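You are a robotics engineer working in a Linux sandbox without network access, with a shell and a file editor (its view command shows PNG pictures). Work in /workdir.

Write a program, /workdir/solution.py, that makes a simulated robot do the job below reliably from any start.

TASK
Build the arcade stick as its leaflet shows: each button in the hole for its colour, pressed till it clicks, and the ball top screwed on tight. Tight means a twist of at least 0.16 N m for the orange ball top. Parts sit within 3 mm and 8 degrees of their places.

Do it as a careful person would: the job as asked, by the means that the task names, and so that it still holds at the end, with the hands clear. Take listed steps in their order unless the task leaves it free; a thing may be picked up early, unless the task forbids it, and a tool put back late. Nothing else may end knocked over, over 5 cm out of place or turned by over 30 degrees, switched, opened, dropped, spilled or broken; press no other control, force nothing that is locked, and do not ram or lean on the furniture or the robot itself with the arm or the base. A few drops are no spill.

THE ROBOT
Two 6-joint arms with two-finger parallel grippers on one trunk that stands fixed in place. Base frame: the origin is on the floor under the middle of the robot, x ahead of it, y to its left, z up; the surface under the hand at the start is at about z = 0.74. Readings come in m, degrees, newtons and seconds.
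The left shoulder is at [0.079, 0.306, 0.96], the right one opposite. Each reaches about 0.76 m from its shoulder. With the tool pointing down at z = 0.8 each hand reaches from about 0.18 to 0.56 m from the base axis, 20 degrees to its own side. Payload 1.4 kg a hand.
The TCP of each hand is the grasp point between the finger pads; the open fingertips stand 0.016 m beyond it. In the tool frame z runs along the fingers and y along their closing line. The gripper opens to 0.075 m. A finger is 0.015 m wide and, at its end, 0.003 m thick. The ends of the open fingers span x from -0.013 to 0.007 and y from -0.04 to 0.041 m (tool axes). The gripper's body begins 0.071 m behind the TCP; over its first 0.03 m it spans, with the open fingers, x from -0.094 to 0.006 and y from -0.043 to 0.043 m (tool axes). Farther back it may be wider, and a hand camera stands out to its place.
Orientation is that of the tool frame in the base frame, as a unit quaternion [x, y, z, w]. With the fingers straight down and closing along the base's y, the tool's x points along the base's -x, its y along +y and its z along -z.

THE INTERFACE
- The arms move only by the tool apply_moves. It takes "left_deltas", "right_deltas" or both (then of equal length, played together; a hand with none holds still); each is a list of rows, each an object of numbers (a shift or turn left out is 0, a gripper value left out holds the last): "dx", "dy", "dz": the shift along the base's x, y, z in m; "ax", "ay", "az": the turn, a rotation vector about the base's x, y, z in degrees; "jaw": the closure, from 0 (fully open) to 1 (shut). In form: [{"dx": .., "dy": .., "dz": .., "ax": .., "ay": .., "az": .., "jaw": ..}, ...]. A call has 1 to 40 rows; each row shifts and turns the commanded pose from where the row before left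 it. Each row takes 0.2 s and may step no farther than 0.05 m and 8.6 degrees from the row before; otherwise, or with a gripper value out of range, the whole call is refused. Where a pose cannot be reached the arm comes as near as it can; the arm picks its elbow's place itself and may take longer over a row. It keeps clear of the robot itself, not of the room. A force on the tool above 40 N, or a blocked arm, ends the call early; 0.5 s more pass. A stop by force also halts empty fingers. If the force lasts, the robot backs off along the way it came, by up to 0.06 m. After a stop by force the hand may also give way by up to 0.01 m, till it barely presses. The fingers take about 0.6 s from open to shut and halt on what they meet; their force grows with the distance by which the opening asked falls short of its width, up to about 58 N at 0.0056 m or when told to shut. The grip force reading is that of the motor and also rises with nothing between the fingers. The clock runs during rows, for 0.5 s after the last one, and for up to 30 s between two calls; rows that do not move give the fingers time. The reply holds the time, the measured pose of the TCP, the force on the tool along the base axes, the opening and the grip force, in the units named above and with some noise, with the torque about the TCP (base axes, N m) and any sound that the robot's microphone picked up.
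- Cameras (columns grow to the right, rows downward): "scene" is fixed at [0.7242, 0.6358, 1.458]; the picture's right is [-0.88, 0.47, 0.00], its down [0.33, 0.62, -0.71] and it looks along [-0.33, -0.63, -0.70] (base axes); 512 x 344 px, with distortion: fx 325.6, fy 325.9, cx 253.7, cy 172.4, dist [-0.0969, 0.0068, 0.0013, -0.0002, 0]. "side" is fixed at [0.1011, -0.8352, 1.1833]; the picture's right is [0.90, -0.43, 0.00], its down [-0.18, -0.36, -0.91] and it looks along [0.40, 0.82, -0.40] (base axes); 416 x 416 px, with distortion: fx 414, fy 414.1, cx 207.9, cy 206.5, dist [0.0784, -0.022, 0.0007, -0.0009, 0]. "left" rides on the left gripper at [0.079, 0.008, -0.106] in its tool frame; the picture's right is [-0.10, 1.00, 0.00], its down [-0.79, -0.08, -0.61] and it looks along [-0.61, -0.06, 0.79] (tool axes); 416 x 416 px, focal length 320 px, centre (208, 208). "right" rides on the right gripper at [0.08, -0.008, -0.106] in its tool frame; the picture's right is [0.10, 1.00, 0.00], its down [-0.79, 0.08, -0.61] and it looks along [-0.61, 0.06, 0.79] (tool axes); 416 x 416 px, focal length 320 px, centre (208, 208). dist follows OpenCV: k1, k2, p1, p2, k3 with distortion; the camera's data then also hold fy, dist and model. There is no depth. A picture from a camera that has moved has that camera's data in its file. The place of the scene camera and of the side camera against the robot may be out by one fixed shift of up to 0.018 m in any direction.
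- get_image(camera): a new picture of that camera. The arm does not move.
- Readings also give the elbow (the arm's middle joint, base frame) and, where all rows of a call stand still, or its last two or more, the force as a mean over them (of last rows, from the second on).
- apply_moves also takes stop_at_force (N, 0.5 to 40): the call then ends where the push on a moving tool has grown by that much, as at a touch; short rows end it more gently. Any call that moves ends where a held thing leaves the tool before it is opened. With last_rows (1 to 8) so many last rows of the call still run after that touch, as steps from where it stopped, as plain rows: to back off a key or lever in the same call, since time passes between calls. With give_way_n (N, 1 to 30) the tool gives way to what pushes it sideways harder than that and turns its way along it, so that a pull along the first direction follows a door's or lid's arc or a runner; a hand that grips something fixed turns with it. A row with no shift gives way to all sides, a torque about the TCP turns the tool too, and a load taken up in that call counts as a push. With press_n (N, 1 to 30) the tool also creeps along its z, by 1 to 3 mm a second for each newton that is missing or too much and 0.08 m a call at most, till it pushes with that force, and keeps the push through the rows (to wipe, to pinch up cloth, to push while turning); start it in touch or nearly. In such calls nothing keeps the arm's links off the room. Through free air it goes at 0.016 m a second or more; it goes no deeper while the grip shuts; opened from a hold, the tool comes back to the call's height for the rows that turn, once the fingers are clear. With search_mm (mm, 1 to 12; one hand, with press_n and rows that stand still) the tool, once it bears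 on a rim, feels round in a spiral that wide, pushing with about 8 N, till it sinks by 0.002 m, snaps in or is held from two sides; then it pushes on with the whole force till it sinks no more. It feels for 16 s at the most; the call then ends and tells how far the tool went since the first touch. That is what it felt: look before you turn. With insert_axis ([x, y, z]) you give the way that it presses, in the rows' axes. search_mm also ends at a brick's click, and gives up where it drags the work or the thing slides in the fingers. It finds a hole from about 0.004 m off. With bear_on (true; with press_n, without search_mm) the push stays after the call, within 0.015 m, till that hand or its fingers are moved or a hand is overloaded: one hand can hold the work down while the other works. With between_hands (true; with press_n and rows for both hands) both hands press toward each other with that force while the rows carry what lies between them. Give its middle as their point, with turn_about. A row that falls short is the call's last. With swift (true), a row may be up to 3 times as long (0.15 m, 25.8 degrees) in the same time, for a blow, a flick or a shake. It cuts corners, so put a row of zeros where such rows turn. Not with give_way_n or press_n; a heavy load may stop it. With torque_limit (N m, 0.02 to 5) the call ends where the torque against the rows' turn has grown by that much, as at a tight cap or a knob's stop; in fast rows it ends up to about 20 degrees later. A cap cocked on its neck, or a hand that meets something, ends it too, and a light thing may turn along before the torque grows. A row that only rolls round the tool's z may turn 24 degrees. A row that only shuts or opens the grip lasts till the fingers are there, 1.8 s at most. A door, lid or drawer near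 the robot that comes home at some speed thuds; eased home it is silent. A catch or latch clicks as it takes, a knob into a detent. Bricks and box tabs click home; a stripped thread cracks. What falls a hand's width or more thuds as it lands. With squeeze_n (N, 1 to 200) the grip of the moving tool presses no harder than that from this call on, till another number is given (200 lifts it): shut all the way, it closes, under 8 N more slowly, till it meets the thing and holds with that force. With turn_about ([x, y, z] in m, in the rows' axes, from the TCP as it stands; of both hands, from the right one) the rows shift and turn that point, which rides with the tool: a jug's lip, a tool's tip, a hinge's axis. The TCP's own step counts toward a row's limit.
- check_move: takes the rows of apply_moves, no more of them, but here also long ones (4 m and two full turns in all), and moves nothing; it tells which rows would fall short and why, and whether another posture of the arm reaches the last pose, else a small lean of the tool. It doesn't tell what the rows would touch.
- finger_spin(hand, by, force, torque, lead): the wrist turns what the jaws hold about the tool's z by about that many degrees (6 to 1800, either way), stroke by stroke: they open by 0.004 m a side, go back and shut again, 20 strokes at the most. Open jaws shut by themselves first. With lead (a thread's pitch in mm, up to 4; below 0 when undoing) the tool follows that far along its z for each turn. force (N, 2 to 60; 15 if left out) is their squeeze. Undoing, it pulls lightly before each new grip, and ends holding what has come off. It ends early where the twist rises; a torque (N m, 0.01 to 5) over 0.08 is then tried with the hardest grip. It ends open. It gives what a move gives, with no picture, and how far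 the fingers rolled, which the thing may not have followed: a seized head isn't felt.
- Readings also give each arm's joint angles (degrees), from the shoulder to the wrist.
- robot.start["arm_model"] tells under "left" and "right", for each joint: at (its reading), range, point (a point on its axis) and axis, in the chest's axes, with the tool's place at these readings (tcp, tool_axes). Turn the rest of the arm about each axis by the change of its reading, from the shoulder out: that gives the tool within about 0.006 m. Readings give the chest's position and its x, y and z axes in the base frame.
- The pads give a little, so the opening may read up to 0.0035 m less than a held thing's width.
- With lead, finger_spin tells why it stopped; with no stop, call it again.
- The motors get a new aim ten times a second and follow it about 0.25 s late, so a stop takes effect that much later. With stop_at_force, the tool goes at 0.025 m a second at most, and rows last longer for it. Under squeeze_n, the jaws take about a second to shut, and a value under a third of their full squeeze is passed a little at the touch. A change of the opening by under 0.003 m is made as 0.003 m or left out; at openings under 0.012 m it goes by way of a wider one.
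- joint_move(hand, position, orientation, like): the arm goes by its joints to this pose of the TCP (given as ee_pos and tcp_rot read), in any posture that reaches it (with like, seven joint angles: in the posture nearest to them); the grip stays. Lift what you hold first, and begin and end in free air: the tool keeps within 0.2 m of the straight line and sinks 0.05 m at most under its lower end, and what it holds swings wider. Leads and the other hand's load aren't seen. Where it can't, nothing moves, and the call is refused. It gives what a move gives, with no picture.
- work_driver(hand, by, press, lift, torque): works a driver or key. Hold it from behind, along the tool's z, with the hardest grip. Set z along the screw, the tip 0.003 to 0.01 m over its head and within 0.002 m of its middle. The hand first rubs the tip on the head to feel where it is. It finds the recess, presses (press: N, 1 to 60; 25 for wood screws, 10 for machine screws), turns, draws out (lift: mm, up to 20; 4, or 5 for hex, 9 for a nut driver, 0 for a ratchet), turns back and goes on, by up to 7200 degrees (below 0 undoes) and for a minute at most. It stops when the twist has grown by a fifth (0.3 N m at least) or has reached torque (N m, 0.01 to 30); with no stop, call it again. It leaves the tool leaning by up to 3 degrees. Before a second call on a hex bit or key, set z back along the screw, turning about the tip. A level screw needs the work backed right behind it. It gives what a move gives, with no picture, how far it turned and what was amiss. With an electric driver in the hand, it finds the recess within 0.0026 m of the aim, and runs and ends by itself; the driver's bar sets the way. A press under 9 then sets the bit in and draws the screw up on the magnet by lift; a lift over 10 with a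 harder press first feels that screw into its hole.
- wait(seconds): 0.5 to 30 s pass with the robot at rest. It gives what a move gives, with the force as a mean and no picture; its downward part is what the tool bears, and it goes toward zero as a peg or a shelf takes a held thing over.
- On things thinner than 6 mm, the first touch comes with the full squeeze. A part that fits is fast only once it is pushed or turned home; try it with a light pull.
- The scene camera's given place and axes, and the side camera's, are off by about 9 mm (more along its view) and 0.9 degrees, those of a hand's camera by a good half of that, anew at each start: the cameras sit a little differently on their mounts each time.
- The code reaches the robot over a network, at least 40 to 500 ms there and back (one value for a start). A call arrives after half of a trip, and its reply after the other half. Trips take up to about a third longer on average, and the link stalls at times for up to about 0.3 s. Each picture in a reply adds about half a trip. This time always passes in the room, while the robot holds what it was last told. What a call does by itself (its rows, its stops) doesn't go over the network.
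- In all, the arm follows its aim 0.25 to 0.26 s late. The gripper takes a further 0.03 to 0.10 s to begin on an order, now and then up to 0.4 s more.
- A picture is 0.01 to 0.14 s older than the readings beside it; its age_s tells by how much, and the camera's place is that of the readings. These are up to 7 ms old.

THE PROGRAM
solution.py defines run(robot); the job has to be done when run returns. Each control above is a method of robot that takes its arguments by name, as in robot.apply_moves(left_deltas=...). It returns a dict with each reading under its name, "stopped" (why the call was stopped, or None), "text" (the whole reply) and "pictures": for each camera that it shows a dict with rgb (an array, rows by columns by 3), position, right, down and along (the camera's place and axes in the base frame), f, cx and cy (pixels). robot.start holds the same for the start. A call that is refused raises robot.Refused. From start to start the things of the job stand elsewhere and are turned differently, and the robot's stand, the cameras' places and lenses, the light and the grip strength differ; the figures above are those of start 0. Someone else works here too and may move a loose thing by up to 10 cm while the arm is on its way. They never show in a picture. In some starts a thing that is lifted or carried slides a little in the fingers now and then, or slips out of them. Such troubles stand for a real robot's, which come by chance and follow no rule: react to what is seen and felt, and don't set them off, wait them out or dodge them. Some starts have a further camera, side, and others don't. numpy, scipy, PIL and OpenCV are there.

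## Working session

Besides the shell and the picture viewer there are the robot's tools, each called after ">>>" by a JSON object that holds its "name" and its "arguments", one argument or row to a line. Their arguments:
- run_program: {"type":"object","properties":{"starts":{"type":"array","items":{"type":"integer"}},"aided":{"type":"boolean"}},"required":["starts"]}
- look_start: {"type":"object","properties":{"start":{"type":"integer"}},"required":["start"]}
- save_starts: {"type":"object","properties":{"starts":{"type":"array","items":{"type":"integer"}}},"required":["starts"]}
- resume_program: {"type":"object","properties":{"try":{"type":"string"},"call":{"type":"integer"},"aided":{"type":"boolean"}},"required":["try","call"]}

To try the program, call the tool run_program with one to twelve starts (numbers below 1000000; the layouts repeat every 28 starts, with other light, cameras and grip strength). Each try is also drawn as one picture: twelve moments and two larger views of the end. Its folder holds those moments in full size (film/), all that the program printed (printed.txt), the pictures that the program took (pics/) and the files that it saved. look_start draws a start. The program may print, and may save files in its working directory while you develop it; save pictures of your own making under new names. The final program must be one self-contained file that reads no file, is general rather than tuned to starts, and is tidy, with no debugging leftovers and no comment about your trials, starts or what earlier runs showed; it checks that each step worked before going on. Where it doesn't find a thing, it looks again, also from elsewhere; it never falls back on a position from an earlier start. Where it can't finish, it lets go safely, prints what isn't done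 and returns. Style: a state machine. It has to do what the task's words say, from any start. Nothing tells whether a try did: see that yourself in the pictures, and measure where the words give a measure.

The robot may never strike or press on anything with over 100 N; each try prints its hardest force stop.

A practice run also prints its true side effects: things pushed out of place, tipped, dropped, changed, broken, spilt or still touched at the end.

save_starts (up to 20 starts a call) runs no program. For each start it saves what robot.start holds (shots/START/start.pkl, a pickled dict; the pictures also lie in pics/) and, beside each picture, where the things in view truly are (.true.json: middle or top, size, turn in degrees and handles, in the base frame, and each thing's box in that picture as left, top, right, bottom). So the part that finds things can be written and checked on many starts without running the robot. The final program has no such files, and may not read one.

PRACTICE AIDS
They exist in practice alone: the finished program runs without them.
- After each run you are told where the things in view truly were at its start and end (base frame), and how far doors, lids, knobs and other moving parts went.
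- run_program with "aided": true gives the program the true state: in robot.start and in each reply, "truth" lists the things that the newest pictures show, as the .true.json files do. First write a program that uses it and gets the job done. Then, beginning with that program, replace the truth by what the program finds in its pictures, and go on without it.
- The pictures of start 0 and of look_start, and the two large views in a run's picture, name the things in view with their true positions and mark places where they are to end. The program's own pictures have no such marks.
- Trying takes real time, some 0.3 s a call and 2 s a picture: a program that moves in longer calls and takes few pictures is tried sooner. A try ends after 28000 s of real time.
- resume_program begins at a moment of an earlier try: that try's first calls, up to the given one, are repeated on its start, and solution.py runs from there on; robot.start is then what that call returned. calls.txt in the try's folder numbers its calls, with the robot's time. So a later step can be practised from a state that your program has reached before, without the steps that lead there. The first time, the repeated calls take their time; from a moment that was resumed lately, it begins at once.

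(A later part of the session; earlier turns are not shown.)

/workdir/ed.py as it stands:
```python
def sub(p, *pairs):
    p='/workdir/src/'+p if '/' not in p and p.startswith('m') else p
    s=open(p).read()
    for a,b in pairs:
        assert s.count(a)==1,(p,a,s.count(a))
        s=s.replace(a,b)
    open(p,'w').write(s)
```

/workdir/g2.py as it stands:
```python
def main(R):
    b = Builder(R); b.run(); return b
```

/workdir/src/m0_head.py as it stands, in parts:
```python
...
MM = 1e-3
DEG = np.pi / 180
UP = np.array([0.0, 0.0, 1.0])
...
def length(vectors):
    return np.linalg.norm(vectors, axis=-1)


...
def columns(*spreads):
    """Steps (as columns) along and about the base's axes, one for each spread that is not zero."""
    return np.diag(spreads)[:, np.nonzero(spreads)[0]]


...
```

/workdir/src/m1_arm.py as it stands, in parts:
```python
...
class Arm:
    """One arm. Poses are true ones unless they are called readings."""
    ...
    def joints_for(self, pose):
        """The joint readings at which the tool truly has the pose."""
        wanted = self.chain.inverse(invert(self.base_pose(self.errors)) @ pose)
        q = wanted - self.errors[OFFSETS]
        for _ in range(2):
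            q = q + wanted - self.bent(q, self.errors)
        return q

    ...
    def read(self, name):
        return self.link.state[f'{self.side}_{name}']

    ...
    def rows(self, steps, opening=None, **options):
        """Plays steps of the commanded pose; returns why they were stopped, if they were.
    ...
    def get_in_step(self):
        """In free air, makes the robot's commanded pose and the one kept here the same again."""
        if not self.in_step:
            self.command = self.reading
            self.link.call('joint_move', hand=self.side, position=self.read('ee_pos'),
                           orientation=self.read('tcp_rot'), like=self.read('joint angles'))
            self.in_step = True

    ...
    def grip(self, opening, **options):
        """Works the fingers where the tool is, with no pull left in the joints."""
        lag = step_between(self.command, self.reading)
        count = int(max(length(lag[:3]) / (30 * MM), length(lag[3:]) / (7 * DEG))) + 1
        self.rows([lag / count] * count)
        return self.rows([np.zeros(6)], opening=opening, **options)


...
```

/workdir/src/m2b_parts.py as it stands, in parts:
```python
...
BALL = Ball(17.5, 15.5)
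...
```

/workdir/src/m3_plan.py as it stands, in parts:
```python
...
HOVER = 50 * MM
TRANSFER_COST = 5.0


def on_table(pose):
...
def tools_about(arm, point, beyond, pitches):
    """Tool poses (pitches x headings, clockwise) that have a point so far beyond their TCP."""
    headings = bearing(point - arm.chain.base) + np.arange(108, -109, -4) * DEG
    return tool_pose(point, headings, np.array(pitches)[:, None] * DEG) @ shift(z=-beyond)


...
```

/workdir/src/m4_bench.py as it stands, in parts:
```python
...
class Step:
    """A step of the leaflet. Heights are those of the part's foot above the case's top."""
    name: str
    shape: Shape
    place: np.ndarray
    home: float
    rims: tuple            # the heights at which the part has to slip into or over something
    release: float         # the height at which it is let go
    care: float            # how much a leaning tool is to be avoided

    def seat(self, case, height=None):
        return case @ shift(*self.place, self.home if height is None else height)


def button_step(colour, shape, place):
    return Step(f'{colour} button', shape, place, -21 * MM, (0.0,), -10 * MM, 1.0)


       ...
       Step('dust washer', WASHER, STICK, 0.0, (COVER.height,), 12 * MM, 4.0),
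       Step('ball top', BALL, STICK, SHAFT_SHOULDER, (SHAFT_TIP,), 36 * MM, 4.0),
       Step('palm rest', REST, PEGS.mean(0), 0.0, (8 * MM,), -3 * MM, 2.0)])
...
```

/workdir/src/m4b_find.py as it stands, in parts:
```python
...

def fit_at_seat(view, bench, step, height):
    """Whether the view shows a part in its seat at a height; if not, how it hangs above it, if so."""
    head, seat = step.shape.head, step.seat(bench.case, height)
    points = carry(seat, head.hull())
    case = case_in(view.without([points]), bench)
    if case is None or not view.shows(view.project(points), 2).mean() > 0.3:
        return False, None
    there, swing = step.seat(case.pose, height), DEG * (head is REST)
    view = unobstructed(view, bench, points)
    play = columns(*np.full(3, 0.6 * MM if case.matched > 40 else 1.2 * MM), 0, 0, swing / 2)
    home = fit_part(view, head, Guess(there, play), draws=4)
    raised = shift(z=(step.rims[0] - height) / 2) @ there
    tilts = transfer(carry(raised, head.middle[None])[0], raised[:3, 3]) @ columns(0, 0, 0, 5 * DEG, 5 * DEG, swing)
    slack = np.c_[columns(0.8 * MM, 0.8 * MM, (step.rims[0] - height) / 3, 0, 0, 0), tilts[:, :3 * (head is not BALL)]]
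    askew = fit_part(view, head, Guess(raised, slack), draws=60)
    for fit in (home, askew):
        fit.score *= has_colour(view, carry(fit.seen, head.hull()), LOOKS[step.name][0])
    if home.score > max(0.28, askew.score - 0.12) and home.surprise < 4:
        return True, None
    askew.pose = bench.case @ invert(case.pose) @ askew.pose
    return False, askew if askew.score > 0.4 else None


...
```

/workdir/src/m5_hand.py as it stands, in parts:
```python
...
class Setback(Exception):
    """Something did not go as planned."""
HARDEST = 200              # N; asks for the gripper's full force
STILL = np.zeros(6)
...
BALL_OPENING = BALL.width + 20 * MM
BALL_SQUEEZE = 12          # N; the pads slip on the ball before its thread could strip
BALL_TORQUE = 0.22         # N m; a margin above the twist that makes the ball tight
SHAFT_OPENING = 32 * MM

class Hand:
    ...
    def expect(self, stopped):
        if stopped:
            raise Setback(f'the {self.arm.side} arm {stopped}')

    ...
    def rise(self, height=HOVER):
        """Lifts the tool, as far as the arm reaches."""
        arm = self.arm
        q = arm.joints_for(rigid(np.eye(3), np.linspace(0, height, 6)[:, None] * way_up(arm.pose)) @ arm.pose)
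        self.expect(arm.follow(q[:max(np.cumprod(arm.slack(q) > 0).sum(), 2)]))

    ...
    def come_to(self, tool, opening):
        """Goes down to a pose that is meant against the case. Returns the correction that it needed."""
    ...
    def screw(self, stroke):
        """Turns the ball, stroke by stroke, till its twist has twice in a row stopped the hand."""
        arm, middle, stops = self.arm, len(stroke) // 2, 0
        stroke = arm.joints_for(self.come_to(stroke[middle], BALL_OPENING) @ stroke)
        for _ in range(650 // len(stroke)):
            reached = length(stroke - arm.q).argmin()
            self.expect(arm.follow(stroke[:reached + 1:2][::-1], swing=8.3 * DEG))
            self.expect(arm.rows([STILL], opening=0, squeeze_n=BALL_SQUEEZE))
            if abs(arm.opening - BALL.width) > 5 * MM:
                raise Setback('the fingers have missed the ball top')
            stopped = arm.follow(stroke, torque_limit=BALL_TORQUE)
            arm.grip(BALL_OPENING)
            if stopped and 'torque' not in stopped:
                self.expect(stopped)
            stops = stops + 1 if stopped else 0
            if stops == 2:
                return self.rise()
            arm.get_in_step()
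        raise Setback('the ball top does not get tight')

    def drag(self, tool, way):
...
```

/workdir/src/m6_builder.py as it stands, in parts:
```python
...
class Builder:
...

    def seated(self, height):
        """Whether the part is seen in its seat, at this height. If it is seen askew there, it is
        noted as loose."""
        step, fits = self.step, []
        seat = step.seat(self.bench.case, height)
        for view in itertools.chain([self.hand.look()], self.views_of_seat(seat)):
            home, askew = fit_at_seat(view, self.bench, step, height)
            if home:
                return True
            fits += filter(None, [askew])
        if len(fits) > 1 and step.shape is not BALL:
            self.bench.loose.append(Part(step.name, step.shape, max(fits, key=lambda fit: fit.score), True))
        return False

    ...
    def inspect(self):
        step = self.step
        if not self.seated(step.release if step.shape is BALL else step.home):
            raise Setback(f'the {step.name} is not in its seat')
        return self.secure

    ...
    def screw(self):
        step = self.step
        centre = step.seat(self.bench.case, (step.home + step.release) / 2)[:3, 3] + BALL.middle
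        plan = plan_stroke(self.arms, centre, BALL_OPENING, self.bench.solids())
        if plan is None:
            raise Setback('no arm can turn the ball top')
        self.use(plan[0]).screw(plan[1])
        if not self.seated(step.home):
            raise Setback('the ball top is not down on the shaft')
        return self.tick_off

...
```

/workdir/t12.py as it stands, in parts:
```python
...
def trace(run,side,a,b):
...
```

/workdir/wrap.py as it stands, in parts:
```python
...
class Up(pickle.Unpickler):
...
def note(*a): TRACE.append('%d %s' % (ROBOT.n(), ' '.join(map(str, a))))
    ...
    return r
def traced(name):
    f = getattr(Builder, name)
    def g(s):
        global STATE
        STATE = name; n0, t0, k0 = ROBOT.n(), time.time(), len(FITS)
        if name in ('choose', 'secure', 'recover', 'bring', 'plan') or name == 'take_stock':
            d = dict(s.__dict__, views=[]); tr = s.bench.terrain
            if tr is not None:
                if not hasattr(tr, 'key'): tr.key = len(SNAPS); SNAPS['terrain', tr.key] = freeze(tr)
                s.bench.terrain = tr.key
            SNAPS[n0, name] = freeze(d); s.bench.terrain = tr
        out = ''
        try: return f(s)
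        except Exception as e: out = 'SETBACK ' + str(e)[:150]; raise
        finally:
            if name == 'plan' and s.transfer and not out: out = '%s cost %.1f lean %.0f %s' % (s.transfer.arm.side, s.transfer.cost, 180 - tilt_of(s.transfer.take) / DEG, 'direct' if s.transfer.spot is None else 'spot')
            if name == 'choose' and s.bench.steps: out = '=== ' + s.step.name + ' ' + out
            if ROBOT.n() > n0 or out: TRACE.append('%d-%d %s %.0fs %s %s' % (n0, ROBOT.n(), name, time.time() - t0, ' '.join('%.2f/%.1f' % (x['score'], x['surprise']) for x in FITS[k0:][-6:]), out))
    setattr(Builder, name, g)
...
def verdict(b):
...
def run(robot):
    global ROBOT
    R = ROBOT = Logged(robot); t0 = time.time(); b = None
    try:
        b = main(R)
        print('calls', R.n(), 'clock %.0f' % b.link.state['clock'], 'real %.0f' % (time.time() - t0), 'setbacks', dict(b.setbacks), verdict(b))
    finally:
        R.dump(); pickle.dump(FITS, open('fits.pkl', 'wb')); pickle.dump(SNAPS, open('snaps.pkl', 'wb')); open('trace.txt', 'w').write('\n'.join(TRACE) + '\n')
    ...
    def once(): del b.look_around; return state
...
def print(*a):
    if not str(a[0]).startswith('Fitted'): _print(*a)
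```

```bash
cd /workdir && cat src/m2b_parts.py
```

```text
# -- the parts; each has its origin in the middle of its foot, and z up

INNER_WEIGHT = 0.3      # of an edge within a part's outline, which shade may wipe out


class Shape:
    """What the parts' shapes share: how they can be held, and which poses of them look alike."""

    stands, lies = (0.0,), ()      # the tilts at which it rests on an end, and on its side
    slants = np.zeros(1)           # by which the pads may be out of level as they take it

    def __init__(self, width, height, grip, holds, pitches, spins, reversible=False):
        """A hold is: where along x, how far beyond the TCP (both mm) and how unwelcome it is."""
        self.width, self.height, self.middle, self.reversible = width, height, grip * UP, reversible
        self.grasps = np.array([tool_pose([along * MM, 0, grip], 0, pitch) @ shift(z=-beyond * MM)
                                for along, beyond, _ in holds for pitch in pitches * DEG])
        self.grasp_costs = np.repeat([cost for _, _, cost in holds], len(pitches))
        self.head = self           # what shows of it once it is fitted
        self.likes = turn('z', np.linspace(0, 2 * np.pi, spins, endpoint=False))
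        if reversible:
            self.likes = np.vstack([self.likes, shift(z=height) @ turn('y', np.pi) @ self.likes])

    def resting(self, pose, level):
        """The pose, raised or lowered till the part lies on that level."""
        return shift(z=level - carry(pose, self.hull())[..., 2].min(-1)) @ pose


class Turned(Shape):
    """A part that is round about its z, given by its outline (radius, height; mm) from the foot up."""

    faces = (1, 1, 0)              # the axes that span the directions in which pads can lie on it

    def __init__(self, outline, grip, bore=0.0, smooth=()):
        self.outline, self.bore = np.array(outline, float) * MM, bore * MM
        self.radius, height = self.outline.max(0)
        super().__init__(2 * self.radius, height, grip * MM, [(0, 9, 0), (0, 12, 2), (0, 14.5, 5)],
                         np.arange(-180, 180, 5), spins=24, reversible=bore > 0)
        rims = [circle(r, z, max(int(r * 2.4 / MM), 24))
                for r, z in [*self.outline, (self.bore, 0), (self.bore, height)] if r > MM]
        sharp = np.concatenate([np.full(len(rim), k not in smooth) for k, rim in enumerate(rims)])
        self.rims = np.vstack(rims), unit(np.cross(UP, np.vstack(rims))), sharp

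    def solids(self, pose):
        return [drum(pose, max(r0, r1), z0, z1)
                for (r0, z0), (r1, z1) in zip(self.outline, self.outline[1:]) if z1 - z0 > MM / 2]

    def hull(self):
        return np.vstack([circle(r, z, 16) for r, z in self.outline])

    def blocks(self, points, directions):
        """Whether the part lies in the way from each point along its direction."""
        way = points[:, None] + directions[:, None] * np.geomspace(0.7, 45, 30)[:, None] * MM
        radius, heights = length(way[..., :2]), self.outline[:, 1]
        outer = np.interp(way[..., 2], heights + 1e-9 * np.arange(len(heights)), self.outline[:, 0],
                          left=0, right=0)
        return ((radius < outer - 0.05 * MM) & (radius > self.bore + 0.05 * MM)).any(1)

    def edges(self, eye):
        """Points, tangents and weights of the edges seen from a place in the part's frame."""
        points, tangents, sharp = self.rims
        for (r0, z0), (r1, z1) in zip(self.outline, self.outline[1:]):
            if r0 == r1 and z1 - z0 > 3 * MM and length(eye[:2]) > 1.5 * r0:
                heights = np.linspace(z0 + MM, z1 - MM, int((z1 - z0) / (2 * MM)))
                angles = bearing(eye) + np.array([-1, 1]) * np.arccos(r0 / length(eye[:2]))
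                sides = np.array([(r0 * np.cos(a), r0 * np.sin(a), z) for a in angles for z in heights])
                points, tangents = np.vstack([points, sides]), np.vstack([tangents, 0 * sides + UP])
                sharp = np.r_[sharp, np.ones(len(sides), bool)]
        toward = unit(eye - points)
        inner = self.blocks(points, -toward)
        seen = ~self.blocks(points, toward) & (sharp | ~inner)
        return points[seen], tangents[seen], np.where(inner, INNER_WEIGHT, 1)[seen]


class Ball(Turned):
    """A ball with a flat round its threaded hole."""

    faces = (1, 1, 1)

    def __init__(self, radius, middle):
        angles = np.r_[np.arcsin(-middle / radius), np.arange(-45, 91, 15) * DEG]
        super().__init__(np.c_[radius * np.cos(angles), middle + radius * np.sin(angles)], middle)

    def edges(self, eye):
        toward = eye - self.middle
        sine = self.radius / length(toward)
        frame = Rotation.align_vectors([toward], [UP])[0].as_matrix()
        limb = circle(self.radius * np.sqrt(1 - sine ** 2), self.radius * sine, 60)
        return limb @ frame.T + self.middle, unit(np.cross(UP, limb)) @ frame.T, np.ones(60)


class Bar(Shape):
    """A block that is held across its y, given by its sizes and the rounding of its top (mm)."""

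    faces, slants = (0, 1, 0), np.array([0, -3, 3, -6, 6]) * DEG

    def __init__(self, sizes, rounding):
        self.half, self.rounding = np.array(sizes) * MM / 2, rounding * MM
        super().__init__(*2 * self.half[1:], 1.25 * self.half[2],
                         [(along, 10, (along / 30) ** 2) for along in range(-90, 91, 15)],
                         np.arange(-45, 46, 5), spins=2)

    def solids(self, pose):
        return [Solid(pose @ shift(z=self.half[2]), tuple(self.half))]

    def hull(self):
        return self.solids(np.eye(4))[0].corners()

    def edges(self, eye):
        """Only the outline: the rounded edges within it do not show."""
        points, tangents, eye = [], [], eye - self.half[2] * UP
        for axis, across in enumerate(([1, 2], [0, 2], [0, 1])):
            count = int(np.clip(self.half[axis] / (1.5 * MM), 4, 40))
            for signs in itertools.product((-1, 1), repeat=2):
                rounding = self.rounding * (axis == 2 or signs[1] > 0)
                middle = (self.half[across] - rounding) * signs
                toward = (eye[across] - middle) @ [1, 1j]
                angles = np.angle(toward) + np.array([-1, 1]) * np.arccos(rounding / abs(toward))
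                normals = np.c_[np.cos(angles), np.sin(angles)]
                for normal in normals[(normals * signs > 0).all(1)]:
                    line = np.zeros((count, 3))
                    line[:, across] = middle + rounding * normal
                    line[:, axis] = np.linspace(-1, 1, count) * (self.half[axis] - self.rounding)
                    points.append(line + self.half[2] * UP)
                    tangents.append(np.tile(np.eye(3)[axis], (count, 1)))
        points = np.vstack(points)
        return points, np.vstack(tangents), np.ones(len(points))


def button_shape(body, flange, cap):
    head = [(flange, 21), (flange, 23.8), (cap, 25.6), (cap, 29.9), (cap / 2, 32.2), (0, 33)]
    shape = Turned([(body, 0), (body, 21)] + head, grip=22.5, smooth=(1, 6))
    shape.head = Turned(head, grip=22.5, smooth=(4,))
    shape.stands, shape.lies = (0.0, np.pi), (np.arctan2(21, flange - body),)
    return shape


BIG_BUTTON = button_shape(14.25, 17.05, 12.55)
SMALL_BUTTON = button_shape(11.5, 13.9, 9.5)
COVER = Turned([(7.05, 0), (7.05, 31.2)], grip=23, bore=4.8)
COVER.lies = (np.pi / 2,)
WASHER = Turned([(21.1, 0), (21.1, 2.5)], grip=1.25, bore=7.8)
BALL = Ball(17.5, 15.5)
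REST = Bar((220, 40, 17), 5)


def edge_field(view):
    """For each pixel, the direction (as a doubled angle) and the clearness of its colour edge."""
    if view.field is None:
        smooth = cv2.GaussianBlur(view.rgb, (0, 0), 0.8)
        across, down = (cv2.Sobel(smooth, cv2.CV_32F, *order) / 8 for order in ((1, 0), (0, 1)))
        power = (across ** 2 + down ** 2).sum(2)
        floor = 4 * np.median(power) + (0.025 * smooth.mean(2)) ** 2
        field = np.dstack([(across ** 2 - down ** 2).sum(2), 2 * (across * down).sum(2)])
        view.field = field / (power + floor)[..., None]
    return view.field


def seen_edges(view, shape, pose):
    """The part's edges that the view shows: points on the part, pixels, normals and weights."""
    points, tangents, weights = shape.edges(carry(invert(pose), view.eye[None])[0])
    places = carry(pose, points)
    pixels, normals = normals_of(view, places, tangents @ pose[:3, :3].T)
    seen = view.shows(pixels, 2)
    if view.arm:
        local = carry(invert(view.tool), places)
        seen |= ((abs(local[:, 1]) < view.opening / 2 + 2 * MM) & view.shows(pixels, 2, BY_THING)
                 & (pixels[:, 1] < 0.8 * view.size[1]))
    return points[seen], pixels[seen], normals[seen], weights[seen]


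def doubled(normals):
    return np.c_[normals[:, 0] ** 2 - normals[:, 1] ** 2, 2 * normals[:, 0] * normals[:, 1]]


def edge_score(view, shape, pose):
    """How well (up to 1) the picture bears out the part's edges."""
    _, pixels, normals, weights = seen_edges(view, shape, pose)
    if len(pixels) < 8:
        return 0.0
    field = sample(edge_field(view), pixels[None], cv2.INTER_LINEAR)[0]
    return float((field * doubled(normals)).sum(1) @ weights / (weights.sum() + 3))


def lock_on_part(view, shape, guess, draws):
    """Tries poses of a part within the guess; returns those whose edges best meet the picture's."""
    origin, doubt = guess.pose[:3, 3], guess.doubt
    along = unit(origin - view.eye)
    across = doubt[:3] - np.outer(along, along @ doubt[:3])
    spread = np.linalg.norm(across, 2) * view.focal[0] / length(origin - view.eye)
    slide = int(np.clip(3 * spread, 2, 45))
    field = np.pad(edge_field(view), [(slide, slide)] * 2 + [(0, 0)])
    windows = np.lib.stride_tricks.sliding_window_view(field, (2 * slide + 1,) * 2, (0, 1))
    offsets = np.arange(-slide, slide + 1)
    far = 0.008 * (offsets[:, None] ** 2 + offsets ** 2) / max(spread, 1) ** 2
    steps = np.random.default_rng(0).normal(size=(draws, doubt.shape[1])) * 1.2
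    steps[0] = 0
    results = []
    for step, pose in zip(steps, displaced(guess.pose, steps @ doubt.T)):
        pose[:3, 3] = origin + along * ((pose[:3, 3] - origin) @ along)
        points, tangents, weights = shape.edges(carry(invert(pose), view.eye[None])[0])
        pixels, normals = normals_of(view, carry(pose, points), tangents @ pose[:3, :3].T)
        inside = view.frames(pixels, 0)
        if inside.sum() < 8:
            continue
        u, v = np.rint(pixels[inside]).astype(int).T
        pattern = doubled(normals[inside]) * weights[inside, None] / (weights[inside].sum() + 3)
        score = np.einsum('nkij,nk->ij', windows[v, u], pattern.astype(np.float32))
        score = score - far - 0.002 * (step ** 2).sum()
        row, column = np.unravel_index(score.argmax(), score.shape)
        middle = pixels[inside].mean(0)
        old, new = view.rays([middle, middle + [column - slide, row - slide]])
        reach = length(carry(pose, points[inside]) - view.eye).mean()
        results.append((score.max(), shift(*(new - old) * reach) @ pose))
    return [pose for _, pose in sorted(results, key=lambda result: -result[0])[:1 + draws // 15][:3]]


def edge_finder(shape):
    def find_edges(view, pose, reach):
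        points, pixels, normals, _ = seen_edges(view, shape, pose)
        if not len(points):
            return Edges(points, pixels, normals, 0)
        offsets = np.arange(-reach - 1.5, reach + 1.51, 0.5)
        values = profiles(view.rgb, pixels, normals, offsets)
        steps = length(values[:, 4:] - values[:, :-4])
        offsets = offsets[2:-2]
        summit = (steps >= np.roll(steps, 1, 1)) & (steps >= np.roll(steps, -1, 1))
        summit[:, [0, -1]] = False
        best = (steps * summit * np.exp(-0.7 * (offsets / reach) ** 2)).argmax(1)
        _, offset = peaks(steps * (abs(offsets - offsets[best, None]) < 0.6), offsets)
        found = pixels + offset[:, None] * normals
        field = sample(edge_field(view), found[None], cv2.INTER_LINEAR)[0]
        good = summit.any(1) & ((field * doubled(normals)).sum(1) > 0.25)
        return Edges(points[good], found[good], normals[good], len(good))
    return find_edges


def fit_part(view, shape, guess, draws=30, blur=np.zeros((6, 0))):
    """The pose of a part that is expected within the guess, with its edge score.

    The columns of blur are steps by which the camera's own pose makes the part seem off. Besides,
    a part's distance is told by its size, which glare and softness make look a little off.
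    """
    size = np.r_[(guess.pose[:3, 3] - view.eye) * 0.2 * MM / max(shape.width, shape.height), 0, 0, 0]
    blur = Guess(guess.pose, size[:, None]).widened(blur).doubt
    starts = lock_on_part(view, shape, guess.widened(blur), draws) or [guess.pose]
    fits = [fit_model([view], guess, edge_finder(shape), (2.5, 2, 1.5, 1.5), start, blur) for start in starts]
    for fit in fits:
        fit.score = edge_score(view, shape, fit.seen)
    return max(fits, key=lambda fit: fit.score - 0.004 * fit.surprise ** 2)
```

```bash
cd /workdir && python3 - <<'E'
from ed import sub
sub('m5_hand.py',
("""BALL_SQUEEZE = 12          # N; the pads slip on the ball before its thread could strip
BALL_TORQUE = 0.22         # N m; a margin above the twist that makes the ball tight
""","""BALL_TORQUE = 0.3          # N m; well above the 0.16 that make the ball tight
"""),
("""        \"\"\"Turns the ball, stroke by stroke, till its twist has twice in a row stopped the hand.\"\"\"
        arm, middle, stops = self.arm, len(stroke) // 2, 0
        stroke = arm.joints_for(self.come_to(stroke[middle], BALL_OPENING) @ stroke)
        for _ in range(650 // len(stroke)):
            reached = length(stroke - arm.q).argmin()
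            self.expect(arm.follow(stroke[:reached + 1:2][::-1], swing=8.3 * DEG))
            self.expect(arm.rows([STILL], opening=0, squeeze_n=BALL_SQUEEZE))
            if abs(arm.opening - BALL.width) > 5 * MM:
                raise Setback('the fingers have missed the ball top')
            stopped = arm.follow(stroke, torque_limit=BALL_TORQUE)
            arm.grip(BALL_OPENING)
            if stopped and 'torque' not in stopped:
                self.expect(stopped)
            stops = stops + 1 if stopped else 0
            if stops == 2:
                return self.rise()
            arm.get_in_step()
        raise Setback('the ball top does not get tight')
""","""        \"\"\"Turns the ball, stroke by stroke, till its twist has twice in a row stopped the hand at once.\"\"\"
        arm, reached, turned, stops = self.arm, len(stroke) // 2, 0, 0
        stroke = arm.joints_for(self.come_to(stroke[reached], BALL_OPENING) @ stroke)
        while stops < 2:
            if turned > MOST_BALL_TURNS * 360 * DEG:
                raise Setback('the ball top does not get tight')
            arm.get_in_step()
            self.expect(arm.follow(stroke[:reached + 1:2][::-1], swing=8.3 * DEG))
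            self.expect(arm.rows([STILL], opening=0, squeeze_n=HARDEST))
            if abs(arm.opening - BALL.width) > 6 * MM:
                raise Setback('the fingers have missed the ball top')
            stopped = arm.follow(stroke, torque_limit=BALL_TORQUE) or ''
            reached = length(stroke - arm.q).argmin()
            arm.grip(BALL_OPENING)
            if 'torque' not in stopped and 'left the tool' not in stopped:
                self.expect(stopped)
            stops = stops + 1 if 'torque' in stopped and reached * HEADING_STEP < 40 * DEG else 0
            turned += max(reached * HEADING_STEP, 40 * DEG)
        self.rise()
"""),
("SHAFT_OPENING = 32 * MM","MOST_BALL_TURNS = 7\nSHAFT_OPENING = 32 * MM"))
sub('m3_plan.py',("TRANSFER_COST = 5.0\n","TRANSFER_COST = 5.0\nHEADING_STEP = 4 * DEG\n"),
("np.arange(108, -109, -4) * DEG","np.arange(27, -28, -1) * HEADING_STEP"))
sub('m4b_find.py',
('''def fit_at_seat(view, bench, step, height):
    """Whether the view shows a part in its seat at a height; if not, how it hangs above it, if so."""
''','''def fit_at_seat(view, bench, step, leeway):
    """Whether the view shows a part in its seat, at most leeway short of home; and if it rather
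    shows the part hanging above that, how."""
    height = step.home + leeway / 2
'''),
("""    play = columns(*np.full(3, 0.6 * MM if case.matched > 40 else 1.2 * MM), 0, 0, swing / 2)
""","""    play = columns(*leeway / 3 * UP + (0.6 * MM if case.matched > 40 else 1.2 * MM), 0, 0, swing / 2)
"""))
sub('m4_bench.py',
("""    care: float            # how much a leaning tool is to be avoided
""","""    care: float            # how much a leaning tool is to be avoided
    leeway: float = 0.0    # how far it stays short of home till it is pressed or screwed
"""),
("-10 * MM, 1.0)","-10 * MM, 1.0, MM)"),("36 * MM, 4.0)","36 * MM, 4.0, 5 * MM)"))
sub('m6_builder.py',
('''    def seated(self, height):
        """Whether the part is seen in its seat, at this height. If it is seen askew there, it is
        noted as loose."""
        step, fits = self.step, []
        seat = step.seat(self.bench.case, height)
''','''    def seated(self, leeway):
        """Whether the part is seen in its seat. If it is seen askew there, it is noted as loose."""
        step, fits = self.step, []
        seat = step.seat(self.bench.case)
'''),
("fit_at_seat(view, self.bench, step, height)","fit_at_seat(view, self.bench, step, leeway)"),
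("""        step = self.step
        if not self.seated(step.release if step.shape is BALL else step.home):
            raise Setback(f'the {step.name} is not in its seat')
""","""        if not self.seated(self.step.leeway):
            raise Setback(f'the {self.step.name} is not in its seat')
"""),
("if not self.seated(step.home):","if not self.seated(0):"),
("self.seated(step.release if step.shape is BALL else step.home)","self.seated(step.leeway)"))
s=open('wrap.py').read()
s=s.replace("def traced(name):","""_follow = Arm.follow
def follow(s, path, **k):
    r = _follow(s, path, **k)
    if r and 'torque_limit' in k:
        T = ROBOT.get_image(camera='scene').get('truth') or []
        note('   stop', r[:60], [(t['yaw'], t['foot_top_z'][0]) for t in T if 'ball' in t['name'] or 'case' in t['name']]); YAWS.append([t['yaw'] for t in T if 'ball' in t['name']])
    return r
Arm.follow = follow; YAWS = []
def traced(name):""").replace("verdict(b))\n","verdict(b), YAWS[-5:])\n")
open('wrap.py','w').write(s)
E
sh gb.sh g2.py
```

```text
(no output)
```

>>> {"name": "run_program", "arguments": {
  "starts": [1,2,3,4,5,6],
  "aided": true
}}

```text
start 1: the program ran to its end; ended at 1509 s after 562 calls; force stops 0; side effects: none; picture: runs/030_start1/film.png
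truly, at the start (base frame, m): grey arcade stick case middle [0.45, -0.03, 0.789], turned -4.0 degrees; black shaft cover middle [0.453, 0.129, 0.755], turned -38.0 degrees; white dust washer middle [0.639, 0.304, 0.755], turned -85.0 degrees; wooden palm rest middle [0.576, 0.457, 0.748], turned -25.0 degrees; red arcade button middle [0.743, -0.131, 0.756], turned 16.0 degrees; yellow arcade button middle [0.292, 0.315, 0.756], turned -137.0 degrees; green arcade button middle [0.699, -0.284, 0.756], turned 48.0 degrees; blue arcade button middle [0.632, -0.176, 0.756], turned -20.0 degrees; green arcade button middle [0.487, 0.255, 0.756], turned -144.0 degrees; blue arcade button middle [0.214, -0.074, 0.756], turned 49.0 degrees; red arcade button middle [0.438, -0.211, 0.756], turned 159.0 degrees; yellow arcade button middle [0.314, 0.138, 0.756], turned -124.0 degrees; small white arcade button middle [0.546, -0.236, 0.756], turned 80.0 degrees; small purple arcade button middle [0.383, 0.118, 0.756], turned 53.0 degrees; orange ball top middle [0.531, 0.155, 0.756], turned -87.0 degrees; black pickup middle [0.48, -0.44, 0.757], turned -90.0 degrees
truly, at the end (base frame, m): grey arcade stick case middle [0.45, -0.03, 0.789], turned -4.0 degrees; black shaft cover middle [0.355, -0.009, 0.811], turned -64.0 degrees; white dust washer middle [0.355, -0.008, 0.797], turned -133.0 degrees; wooden palm rest middle [0.445, -0.104, 0.804], turned -4.0 degrees; red arcade button middle [0.526, -0.043, 0.791], turned 42.0 degrees; yellow arcade button middle [0.566, -0.054, 0.791], turned 180.0 degrees; green arcade button middle [0.443, -0.05, 0.791], turned 76.0 degrees; blue arcade button middle [0.569, -0.012, 0.791], turned -17.0 degrees; green arcade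 button middle [0.529, -0.001, 0.791], turned -172.0 degrees; blue arcade button middle [0.485, -0.04, 0.791], turned 148.0 degrees; red arcade button middle [0.446, -0.008, 0.791], turned -97.0 degrees; yellow arcade button middle [0.488, 0.002, 0.791], turned -125.0 degrees; small white arcade button middle [0.33, 0.055, 0.791], turned 51.0 degrees; small purple arcade button middle [0.395, 0.051, 0.791], turned -32.0 degrees; orange ball top middle [0.356, -0.009, 0.845], turned -101.0 degrees; silver pickup middle [0.48, -0.515, 0.757], turned -90.0 degrees
Setback: the palm rest is not in its seat.
The arcade stick is built.
calls 560 clock 1507 real 529 setbacks {13: 1} off: []; worst of the rest 1.5 [[-100.0], [-102.0], [-101.0]]

start 2: the program ran to its end; ended at 1317 s after 540 calls; force stops 0; side effects: none; picture: runs/030_start2/film.png
truly, at the start (base frame, m): grey arcade stick case middle [0.465, 0.02, 0.789], turned -90.0 degrees; black shaft cover middle [0.665, 0.272, 0.755], turned 22.0 degrees; white dust washer middle [0.514, 0.26, 0.755], turned -88.0 degrees; wooden palm rest middle [0.483, 0.377, 0.748], turned 2.0 degrees; red arcade button middle [0.335, -0.277, 0.756], turned 42.0 degrees; yellow arcade button middle [0.368, 0.486, 0.756], turned -35.0 degrees; green arcade button middle [0.396, -0.328, 0.756], turned 10.0 degrees; blue arcade button middle [0.515, -0.331, 0.756], turned 41.0 degrees; green arcade button middle [0.331, 0.221, 0.756], turned -71.0 degrees; blue arcade button middle [0.581, -0.225, 0.756], turned -51.0 degrees; red arcade button middle [0.525, -0.212, 0.756], turned 92.0 degrees; yellow arcade button middle [0.316, 0.35, 0.756], turned 179.0 degrees; small white arcade button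 middle [0.285, -0.033, 0.756], turned 20.0 degrees; small purple arcade button middle [0.319, 0.04, 0.756], turned 37.0 degrees; orange ball top middle [0.618, -0.097, 0.756], turned 27.0 degrees; lever parts board middle [0.486, 0.259, 0.747], turned -88.0 degrees
truly, at the end (base frame, m): grey arcade stick case middle [0.465, 0.02, 0.789], turned -90.0 degrees; black shaft cover middle [0.48, 0.114, 0.811], turned 0.0 degrees; white dust washer middle [0.48, 0.114, 0.797], turned -73.0 degrees; wooden palm rest middle [0.391, 0.021, 0.804], turned -90.0 degrees; red arcade button middle [0.457, -0.057, 0.791], turned 84.0 degrees; yellow arcade button middle [0.449, -0.098, 0.791], turned -111.0 degrees; green arcade button middle [0.499, -0.057, 0.791], turned -41.0 degrees; blue arcade button middle [0.457, -0.016, 0.791], turned 11.0 degrees; green arcade button middle [0.445, 0.025, 0.791], turned -29.0 degrees; blue arcade button middle [0.491, -0.098, 0.791], turned -20.0 degrees; red arcade button middle [0.487, 0.025, 0.791], turned 47.0 degrees; yellow arcade button middle [0.499, -0.016, 0.791], turned 119.0 degrees; small white arcade button middle [0.542, 0.145, 0.791], turned 164.0 degrees; small purple arcade button middle [0.542, 0.08, 0.791], turned -137.0 degrees; orange ball top middle [0.48, 0.115, 0.845], turned 86.0 degrees; silver pickup middle [0.43, -0.515, 0.757], turned -90.0 degrees
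solution.py:913: RuntimeWarning: invalid value encountered in arccos
  angles = np.angle(toward) + np.array([-1, 1]) * np.arccos(rounding / abs(toward))
The arcade stick is built.
calls 538 clock 1316 real 461 setbacks {} off: []; worst of the rest 1.2 [[86.0], [86.0], [86.0]]

start 3: the program ran to its end; ended at 1369 s after 564 calls; force stops 0; side effects: none; picture: runs/030_start3/film.png
truly, at the start (base frame, m): grey arcade stick case middle [0.465, -0.111, 0.789], turned -87.0 degrees; black shaft cover middle [0.392, 0.258, 0.755], turned -46.0 degrees; white dust washer middle [0.58, 0.165, 0.755], turned -91.0 degrees; wooden palm rest middle [0.424, 0.346, 0.748], turned 157.0 degrees; red arcade button middle [0.562, -0.352, 0.756], turned -134.0 degrees; yellow arcade button middle [0.309, -0.05, 0.756], turned -178.0 degrees; green arcade button middle [0.383, -0.392, 0.756], turned 171.0 degrees; blue arcade button middle [0.248, -0.11, 0.756], turned 20.0 degrees; green arcade button middle [0.682, 0.251, 0.756], turned 10.0 degrees; blue arcade button middle [0.304, -0.175, 0.756], turned -168.0 degrees; red arcade button middle [0.426, -0.317, 0.756], turned 73.0 degrees; yellow arcade button middle [0.661, 0.105, 0.756], turned 85.0 degrees; small white arcade button middle [0.623, -0.194, 0.756], turned -52.0 degrees; small purple arcade button middle [0.209, 0.091, 0.756], turned -44.0 degrees; orange ball top middle [0.352, 0.128, 0.756], turned -116.0 degrees; black pickup middle [0.43, -0.54, 0.757], turned -90.0 degrees
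truly, at the end (base frame, m): grey arcade stick case middle [0.465, -0.111, 0.789], turned -87.0 degrees; black shaft cover middle [0.474, -0.015, 0.811], turned 153.0 degrees; white dust washer middle [0.474, -0.014, 0.797], turned -103.0 degrees; wooden palm rest middle [0.391, -0.114, 0.804], turned 93.0 degrees; red arcade button middle [0.461, -0.188, 0.791], turned -78.0 degrees; yellow arcade button middle [0.501, -0.145, 0.791], turned 82.0 degrees; green arcade button middle [0.503, -0.186, 0.791], turned -122.0 degrees; blue arcade button middle [0.459, -0.147, 0.791], turned -51.0 degrees; green arcade button middle [0.445, -0.107, 0.791], turned -49.0 degrees; blue arcade button middle [0.497, -0.227, 0.791], turned -158.0 degrees; red arcade button middle [0.487, -0.104, 0.791], turned 54.0 degrees; yellow arcade button middle [0.455, -0.229, 0.791], turned 45.0 degrees; small white arcade button middle [0.535, 0.018, 0.791], turned -28.0 degrees; small purple arcade button middle [0.539, -0.046, 0.791], turned -122.0 degrees; orange ball top middle [0.475, -0.015, 0.845], turned -135.0 degrees; black pickup middle [0.43, -0.54, 0.757], turned -90.0 degrees
The arcade stick is built.
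calls 562 clock 1368 real 487 setbacks {} off: []; worst of the rest 1.7 [[-136.0], [-135.0], [-135.0]]

start 4: the program ran to its end; ended at 1869 s after 670 calls; force stops 0; side effects: none; picture: runs/030_start4/film.png
truly, at the start (base frame, m): grey arcade stick case middle [0.368, -0.118, 0.789], turned 33.0 degrees; black shaft cover middle [0.446, 0.185, 0.755], turned -31.0 degrees; white dust washer middle [0.583, 0.175, 0.755], turned -90.0 degrees; wooden palm rest middle [0.316, 0.346, 0.748], turned 3.0 degrees; red arcade button middle [0.624, -0.3, 0.756], turned 53.0 degrees; yellow arcade button middle [0.649, 0.146, 0.756], turned 172.0 degrees; green arcade button middle [0.521, -0.363, 0.756], turned -68.0 degrees; blue arcade button middle [0.303, -0.376, 0.756], turned 128.0 degrees; green arcade button middle [0.505, 0.318, 0.756], turned -54.0 degrees; blue arcade button middle [0.427, -0.353, 0.756], turned 79.0 degrees; red arcade button middle [0.633, -0.152, 0.756], turned 35.0 degrees; yellow arcade button middle [0.433, 0.121, 0.756], turned -143.0 degrees; small white arcade button middle [0.369, -0.319, 0.756], turned -41.0 degrees; small purple arcade button middle [0.371, 0.085, 0.756], turned 139.0 degrees; orange ball top middle [0.185, 0.117, 0.756], turned 81.0 degrees; black pickup middle [0.43, -0.54, 0.757], turned -90.0 degrees
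truly, at the end (base frame, m): grey arcade stick case middle [0.368, -0.119, 0.789], turned 33.0 degrees; black shaft cover middle [0.28, -0.157, 0.811], turned 41.0 degrees; white dust washer middle [0.279, -0.158, 0.797], turned -157.0 degrees; wooden palm rest middle [0.408, -0.18, 0.804], turned 33.0 degrees; red arcade button middle [0.437, -0.084, 0.791], turned 124.0 degrees; yellow arcade button middle [0.476, -0.068, 0.791], turned 154.0 degrees; green arcade button middle [0.414, -0.048, 0.791], turned -20.0 degrees; blue arcade button middle [0.402, -0.106, 0.791], turned -133.0 degrees; green arcade button middle [0.374, -0.138, 0.791], turned -107.0 degrees; blue arcade button middle [0.453, -0.033, 0.791], turned 128.0 degrees; red arcade button middle [0.352, -0.103, 0.791], turned 58.0 degrees; yellow arcade button middle [0.38, -0.07, 0.791], turned -67.0 degrees; small white arcade button middle [0.221, -0.121, 0.791], turned 16.0 degrees; small purple arcade button middle [0.276, -0.086, 0.791], turned 130.0 degrees; orange ball top middle [0.28, -0.157, 0.845], turned 98.0 degrees; black pickup middle [0.43, -0.54, 0.757], turned -90.0 degrees
Setback: the ball top is not where it was seen.
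Setback: the ball top is not where it was seen.
Setback: the ball top is not where it was seen.
solution.py:913: RuntimeWarning: invalid value encountered in arccos
  angles = np.angle(toward) + np.array([-1, 1]) * np.arccos(rounding / abs(toward))
Setback: the palm rest is not in its seat.
Setback: the palm rest is not in its seat.
The arcade stick is built.
calls 668 clock 1868 real 614 setbacks {12: 3, 13: 2} off: []; worst of the rest 1.6 [[98.0], [98.0], [98.0]]

start 5: the program ran to its end; ended at 1655 s after 678 calls; force stops 0; side effects: none; picture: runs/030_start5/film.png
truly, at the start (base frame, m): grey arcade stick case middle [0.465, -0.13, 0.789], turned -90.0 degrees; black shaft cover middle [0.417, 0.073, 0.755], turned 178.0 degrees; white dust washer middle [0.567, 0.138, 0.755], turned -95.0 degrees; wooden palm rest middle [0.593, 0.346, 0.748], turned -98.0 degrees; red arcade button middle [0.43, -0.358, 0.756], turned 122.0 degrees; yellow arcade button middle [0.633, -0.161, 0.756], turned 18.0 degrees; green arcade button middle [0.632, -0.223, 0.756], turned -170.0 degrees; blue arcade button middle [0.291, -0.268, 0.756], turned -74.0 degrees; green arcade button middle [0.265, -0.09, 0.756], turned -45.0 degrees; blue arcade button middle [0.522, -0.387, 0.756], turned 48.0 degrees; red arcade button middle [0.506, -0.499, 0.756], turned -110.0 degrees; yellow arcade button middle [0.376, 0.13, 0.756], turned 86.0 degrees; small white arcade button middle [0.447, -0.413, 0.756], turned 8.0 degrees; small purple arcade button middle [0.623, 0.012, 0.756], turned -25.0 degrees; orange ball top middle [0.247, 0.048, 0.756], turned 55.0 degrees; black pickup middle [0.43, -0.59, 0.757], turned -90.0 degrees
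truly, at the end (base frame, m): grey arcade stick case middle [0.465, -0.13, 0.789], turned -90.0 degrees; black shaft cover middle [0.48, -0.035, 0.811], turned -150.0 degrees; white dust washer middle [0.481, -0.035, 0.797], turned -113.0 degrees; wooden palm rest middle [0.391, -0.129, 0.804], turned 90.0 degrees; red arcade button middle [0.487, -0.125, 0.791], turned 155.0 degrees; yellow arcade button middle [0.499, -0.166, 0.791], turned -6.0 degrees; green arcade button middle [0.499, -0.207, 0.791], turned -149.0 degrees; blue arcade button middle [0.457, -0.166, 0.791], turned -107.0 degrees; green arcade button middle [0.445, -0.125, 0.791], turned -66.0 degrees; blue arcade button middle [0.491, -0.248, 0.791], turned 87.0 degrees; red arcade button middle [0.457, -0.207, 0.791], turned -87.0 degrees; yellow arcade button middle [0.449, -0.248, 0.791], turned 163.0 degrees; small white arcade button middle [0.542, -0.005, 0.791], turned 55.0 degrees; small purple arcade button middle [0.542, -0.07, 0.791], turned -34.0 degrees; orange ball top middle [0.48, -0.035, 0.845], turned -67.0 degrees; black pickup middle [0.43, -0.59, 0.757], turned -90.0 degrees
Setback: the right arm stopped in row 11 (right hand): the held thing left the tool; the commanded pose is now the measured one.
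Setback: the left arm stopped in row 6 (left hand): the held thing left the tool; the commanded pose is now the measured one.
Setback: the palm rest is not where it was seen.
solution.py:913: RuntimeWarning: invalid value encountered in arccos
  angles = np.angle(toward) + np.array([-1, 1]) * np.arccos(rounding / abs(toward))
The arcade stick is built.
calls 676 clock 1655 real 590 setbacks {10: 1, 13: 2} off: []; worst of the rest 1.1 [[-68.0], [-68.0], [-67.0]]

start 6: the program ran to its end; ended at 1384 s after 557 calls; force stops 0; side effects: none; picture: runs/030_start6/film.png
truly, at the start (base frame, m): grey arcade stick case middle [0.454, -0.122, 0.789], turned -91.0 degrees; black shaft cover middle [0.644, 0.017, 0.755], turned 180.0 degrees; white dust washer middle [0.586, 0.187, 0.755], turned -93.0 degrees; wooden palm rest middle [0.304, 0.296, 0.748], turned 19.0 degrees; red arcade button middle [0.249, -0.067, 0.756], turned 76.0 degrees; yellow arcade button middle [0.54, 0.353, 0.756], turned -49.0 degrees; green arcade button middle [0.532, -0.393, 0.756], turned -41.0 degrees; blue arcade button middle [0.416, -0.358, 0.756], turned 90.0 degrees; green arcade button middle [0.341, 0.135, 0.756], turned -162.0 degrees; blue arcade button middle [0.243, -0.403, 0.756], turned 153.0 degrees; red arcade button middle [0.265, -0.312, 0.756], turned 96.0 degrees; yellow arcade button middle [0.354, 0.074, 0.756], turned -28.0 degrees; small white arcade button middle [0.606, -0.259, 0.756], turned 171.0 degrees; small purple arcade button middle [0.44, 0.125, 0.756], turned -180.0 degrees; orange ball top middle [0.643, 0.242, 0.756], turned 123.0 degrees; black pickup middle [0.43, -0.54, 0.757], turned -90.0 degrees
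truly, at the end (base frame, m): grey arcade stick case middle [0.454, -0.121, 0.789], turned -91.0 degrees; black shaft cover middle [0.47, -0.026, 0.811], turned 148.0 degrees; white dust washer middle [0.47, -0.026, 0.797], turned -117.0 degrees; wooden palm rest middle [0.379, -0.12, 0.804], turned -91.0 degrees; red arcade button middle [0.476, -0.117, 0.791], turned 50.0 degrees; yellow arcade button middle [0.436, -0.239, 0.791], turned -157.0 degrees; green arcade button middle [0.487, -0.199, 0.791], turned -45.0 degrees; blue arcade button middle [0.478, -0.24, 0.791], turned 134.0 degrees; green arcade button middle [0.434, -0.116, 0.791], turned 66.0 degrees; blue arcade button middle [0.445, -0.157, 0.791], turned -175.0 degrees; red arcade button middle [0.445, -0.198, 0.791], turned 113.0 degrees; yellow arcade button middle [0.487, -0.158, 0.791], turned -49.0 degrees; small white arcade button middle [0.533, 0.002, 0.791], turned -164.0 degrees; small purple arcade button middle [0.532, -0.063, 0.791], turned 162.0 degrees; orange ball top middle [0.471, -0.027, 0.845], turned 94.0 degrees; black pickup middle [0.43, -0.54, 0.757], turned -90.0 degrees
Setback: the purple button is not where it was seen.
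solution.py:913: RuntimeWarning: invalid value encountered in arccos
  angles = np.angle(toward) + np.array([-1, 1]) * np.arccos(rounding / abs(toward))
The arcade stick is built.
calls 555 clock 1383 real 490 setbacks {1: 1} off: []; worst of the rest 1.2 [[93.0], [94.0]]
```

```bash
cd /workdir; cat > tr.py <<'E'
import sys,glob
# tr.py RUN [before after]: the trace round each setback
run=sys.argv[1]; a,b=(int(sys.argv[2]),int(sys.argv[3])) if len(sys.argv)>2 else (3,3)
for d in sorted(glob.glob('/workdir/runs/%s*'%run)):
    L=[l.rstrip() for l in open(d+'/trace.txt') if ' colour ' not in l or 'False' in l]
    keep=sorted({j for i,l in enumerate(L) if 'SETBACK' in l or 'make_room' in l for j in range(max(i-a,0),min(i+b+1,len(L)))})
    if keep: print('##',d.split('/')[-1])
    for j in keep: print(('..\n' if j-1 not in keep and j!=keep[0] else '')+L[j][:170])
E
python3 tr.py 030
```

```text
## 030_start1
540    colour brown False [ 0.2  -0.18] -0.32
546    colour brown False [ 0.19 -0.18] 0.15
546    colour brown False [ 0.2  -0.19] 0.35
539-548 inspect 9s 0.71/2.9 0.80/1.0 0.23/0.9 0.53/3.1 SETBACK the palm rest is not in its seat
548-553 recover 2s
554    colour brown False [ 0.24 -0.2 ] 0.14
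554    colour brown False [ 0.24 -0.2 ] 0.14
## 030_start4
394-402 bring 6s 0.85/1.6
402-403 inspect 1s 0.81/1.0 0.81/1.6
403-403 choose 0s  === ball top
403-403 study 0s  SETBACK the ball top is not where it was seen
403-410 recover 5s
410-419 search 8s 0.82/1.3 0.88/1.8 0.86/0.4
419-419 choose 0s  === ball top
419-419 study 0s  SETBACK the ball top is not where it was seen
419-425 recover 4s
425-434 search 9s 0.88/1.8 0.84/1.6 0.90/1.1
434-434 choose 0s  === ball top
434-434 study 0s  SETBACK the ball top is not where it was seen
434-440 recover 5s
440-449 search 7s 0.84/1.8 0.88/2.1 0.83/1.5
449-449 choose 0s  === ball top
..
597    colour brown False [ 0.25 -0.16] 0.38
599    colour brown False [ 0.21 -0.09] 0.28
599    colour brown False [ 0.21 -0.09] 0.28
594-601 inspect 6s 0.71/0.6 0.73/1.3 0.80/1.2 0.81/1.6 0.52/4.2 0.56/4.3 SETBACK the palm rest is not in its seat
601-606 recover 3s
609    colour brown False [ 0.25 -0.15] 0.27
609    colour brown False [ 0.22 -0.15] 0.19
..
635-643 bring 5s 0.61/1.4
644    colour brown False [ 0.21 -0.13] 0.21
644    colour brown False [ 0.24 -0.1 ] 0.20
643-650 inspect 6s 0.68/0.9 0.68/1.9 SETBACK the palm rest is not in its seat
650-655 recover 3s
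658    colour brown False [ 0.24 -0.14] 0.29
658    colour brown False [ 0.21 -0.14] 0.23
## 030_start5
342-347 study 4s 0.36/2.5 0.09/2.4 0.37/2.1 0.08/1.2 0.33/3.5 0.22/2.5
347-347 plan 9s  right cost 0.9 lean 10 direct
347-358 pick 8s 0.73/1.0 0.70/2.7 0.69/1.0
358-359 bring 1s  SETBACK the right arm stopped in row 11 (right hand): the held thing left the tool; the commanded pose is now the measured one
359-365 recover 2s
366    colour black False [ 0.05 -0.02] -0.02
366    colour black False [ 0.03 -0.03] 0.02
..
592-598 put_aside 4s 0.72/1.7
598-598 choose 0s  === palm rest
598-598 plan 0s  left cost 14.3 lean 15 direct
598-607 pick 3s 0.72/0.8 0.71/2.0 0.60/0.9 SETBACK the left arm stopped in row 6 (left hand): the held thing left the tool; the commanded pose is now the measured one
607-614 recover 3s
614-623 search 8s 0.85/0.7 0.87/2.6 0.71/1.7
623-623 choose 0s  === palm rest
623-627 study 3s  SETBACK the palm rest is not where it was seen
627-633 recover 4s
633-642 search 8s 0.86/1.4 0.77/1.6 0.86/2.2
642-642 choose 0s  === palm rest
## 030_start6
116-120 press 2s
120-120 choose 0s  === purple button
120-120 plan 2s  right cost 5.2 lean 20 direct
120-122 pick 1s 0.05/3.0 SETBACK the purple button is not where it was seen
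122-127 recover 2s
127-137 search 10s 0.76/3.2 0.24/4.8 0.19/1.9 0.18/4.7 0.76/2.9 0.76/0.7
137-137 choose 0s  === purple button
```

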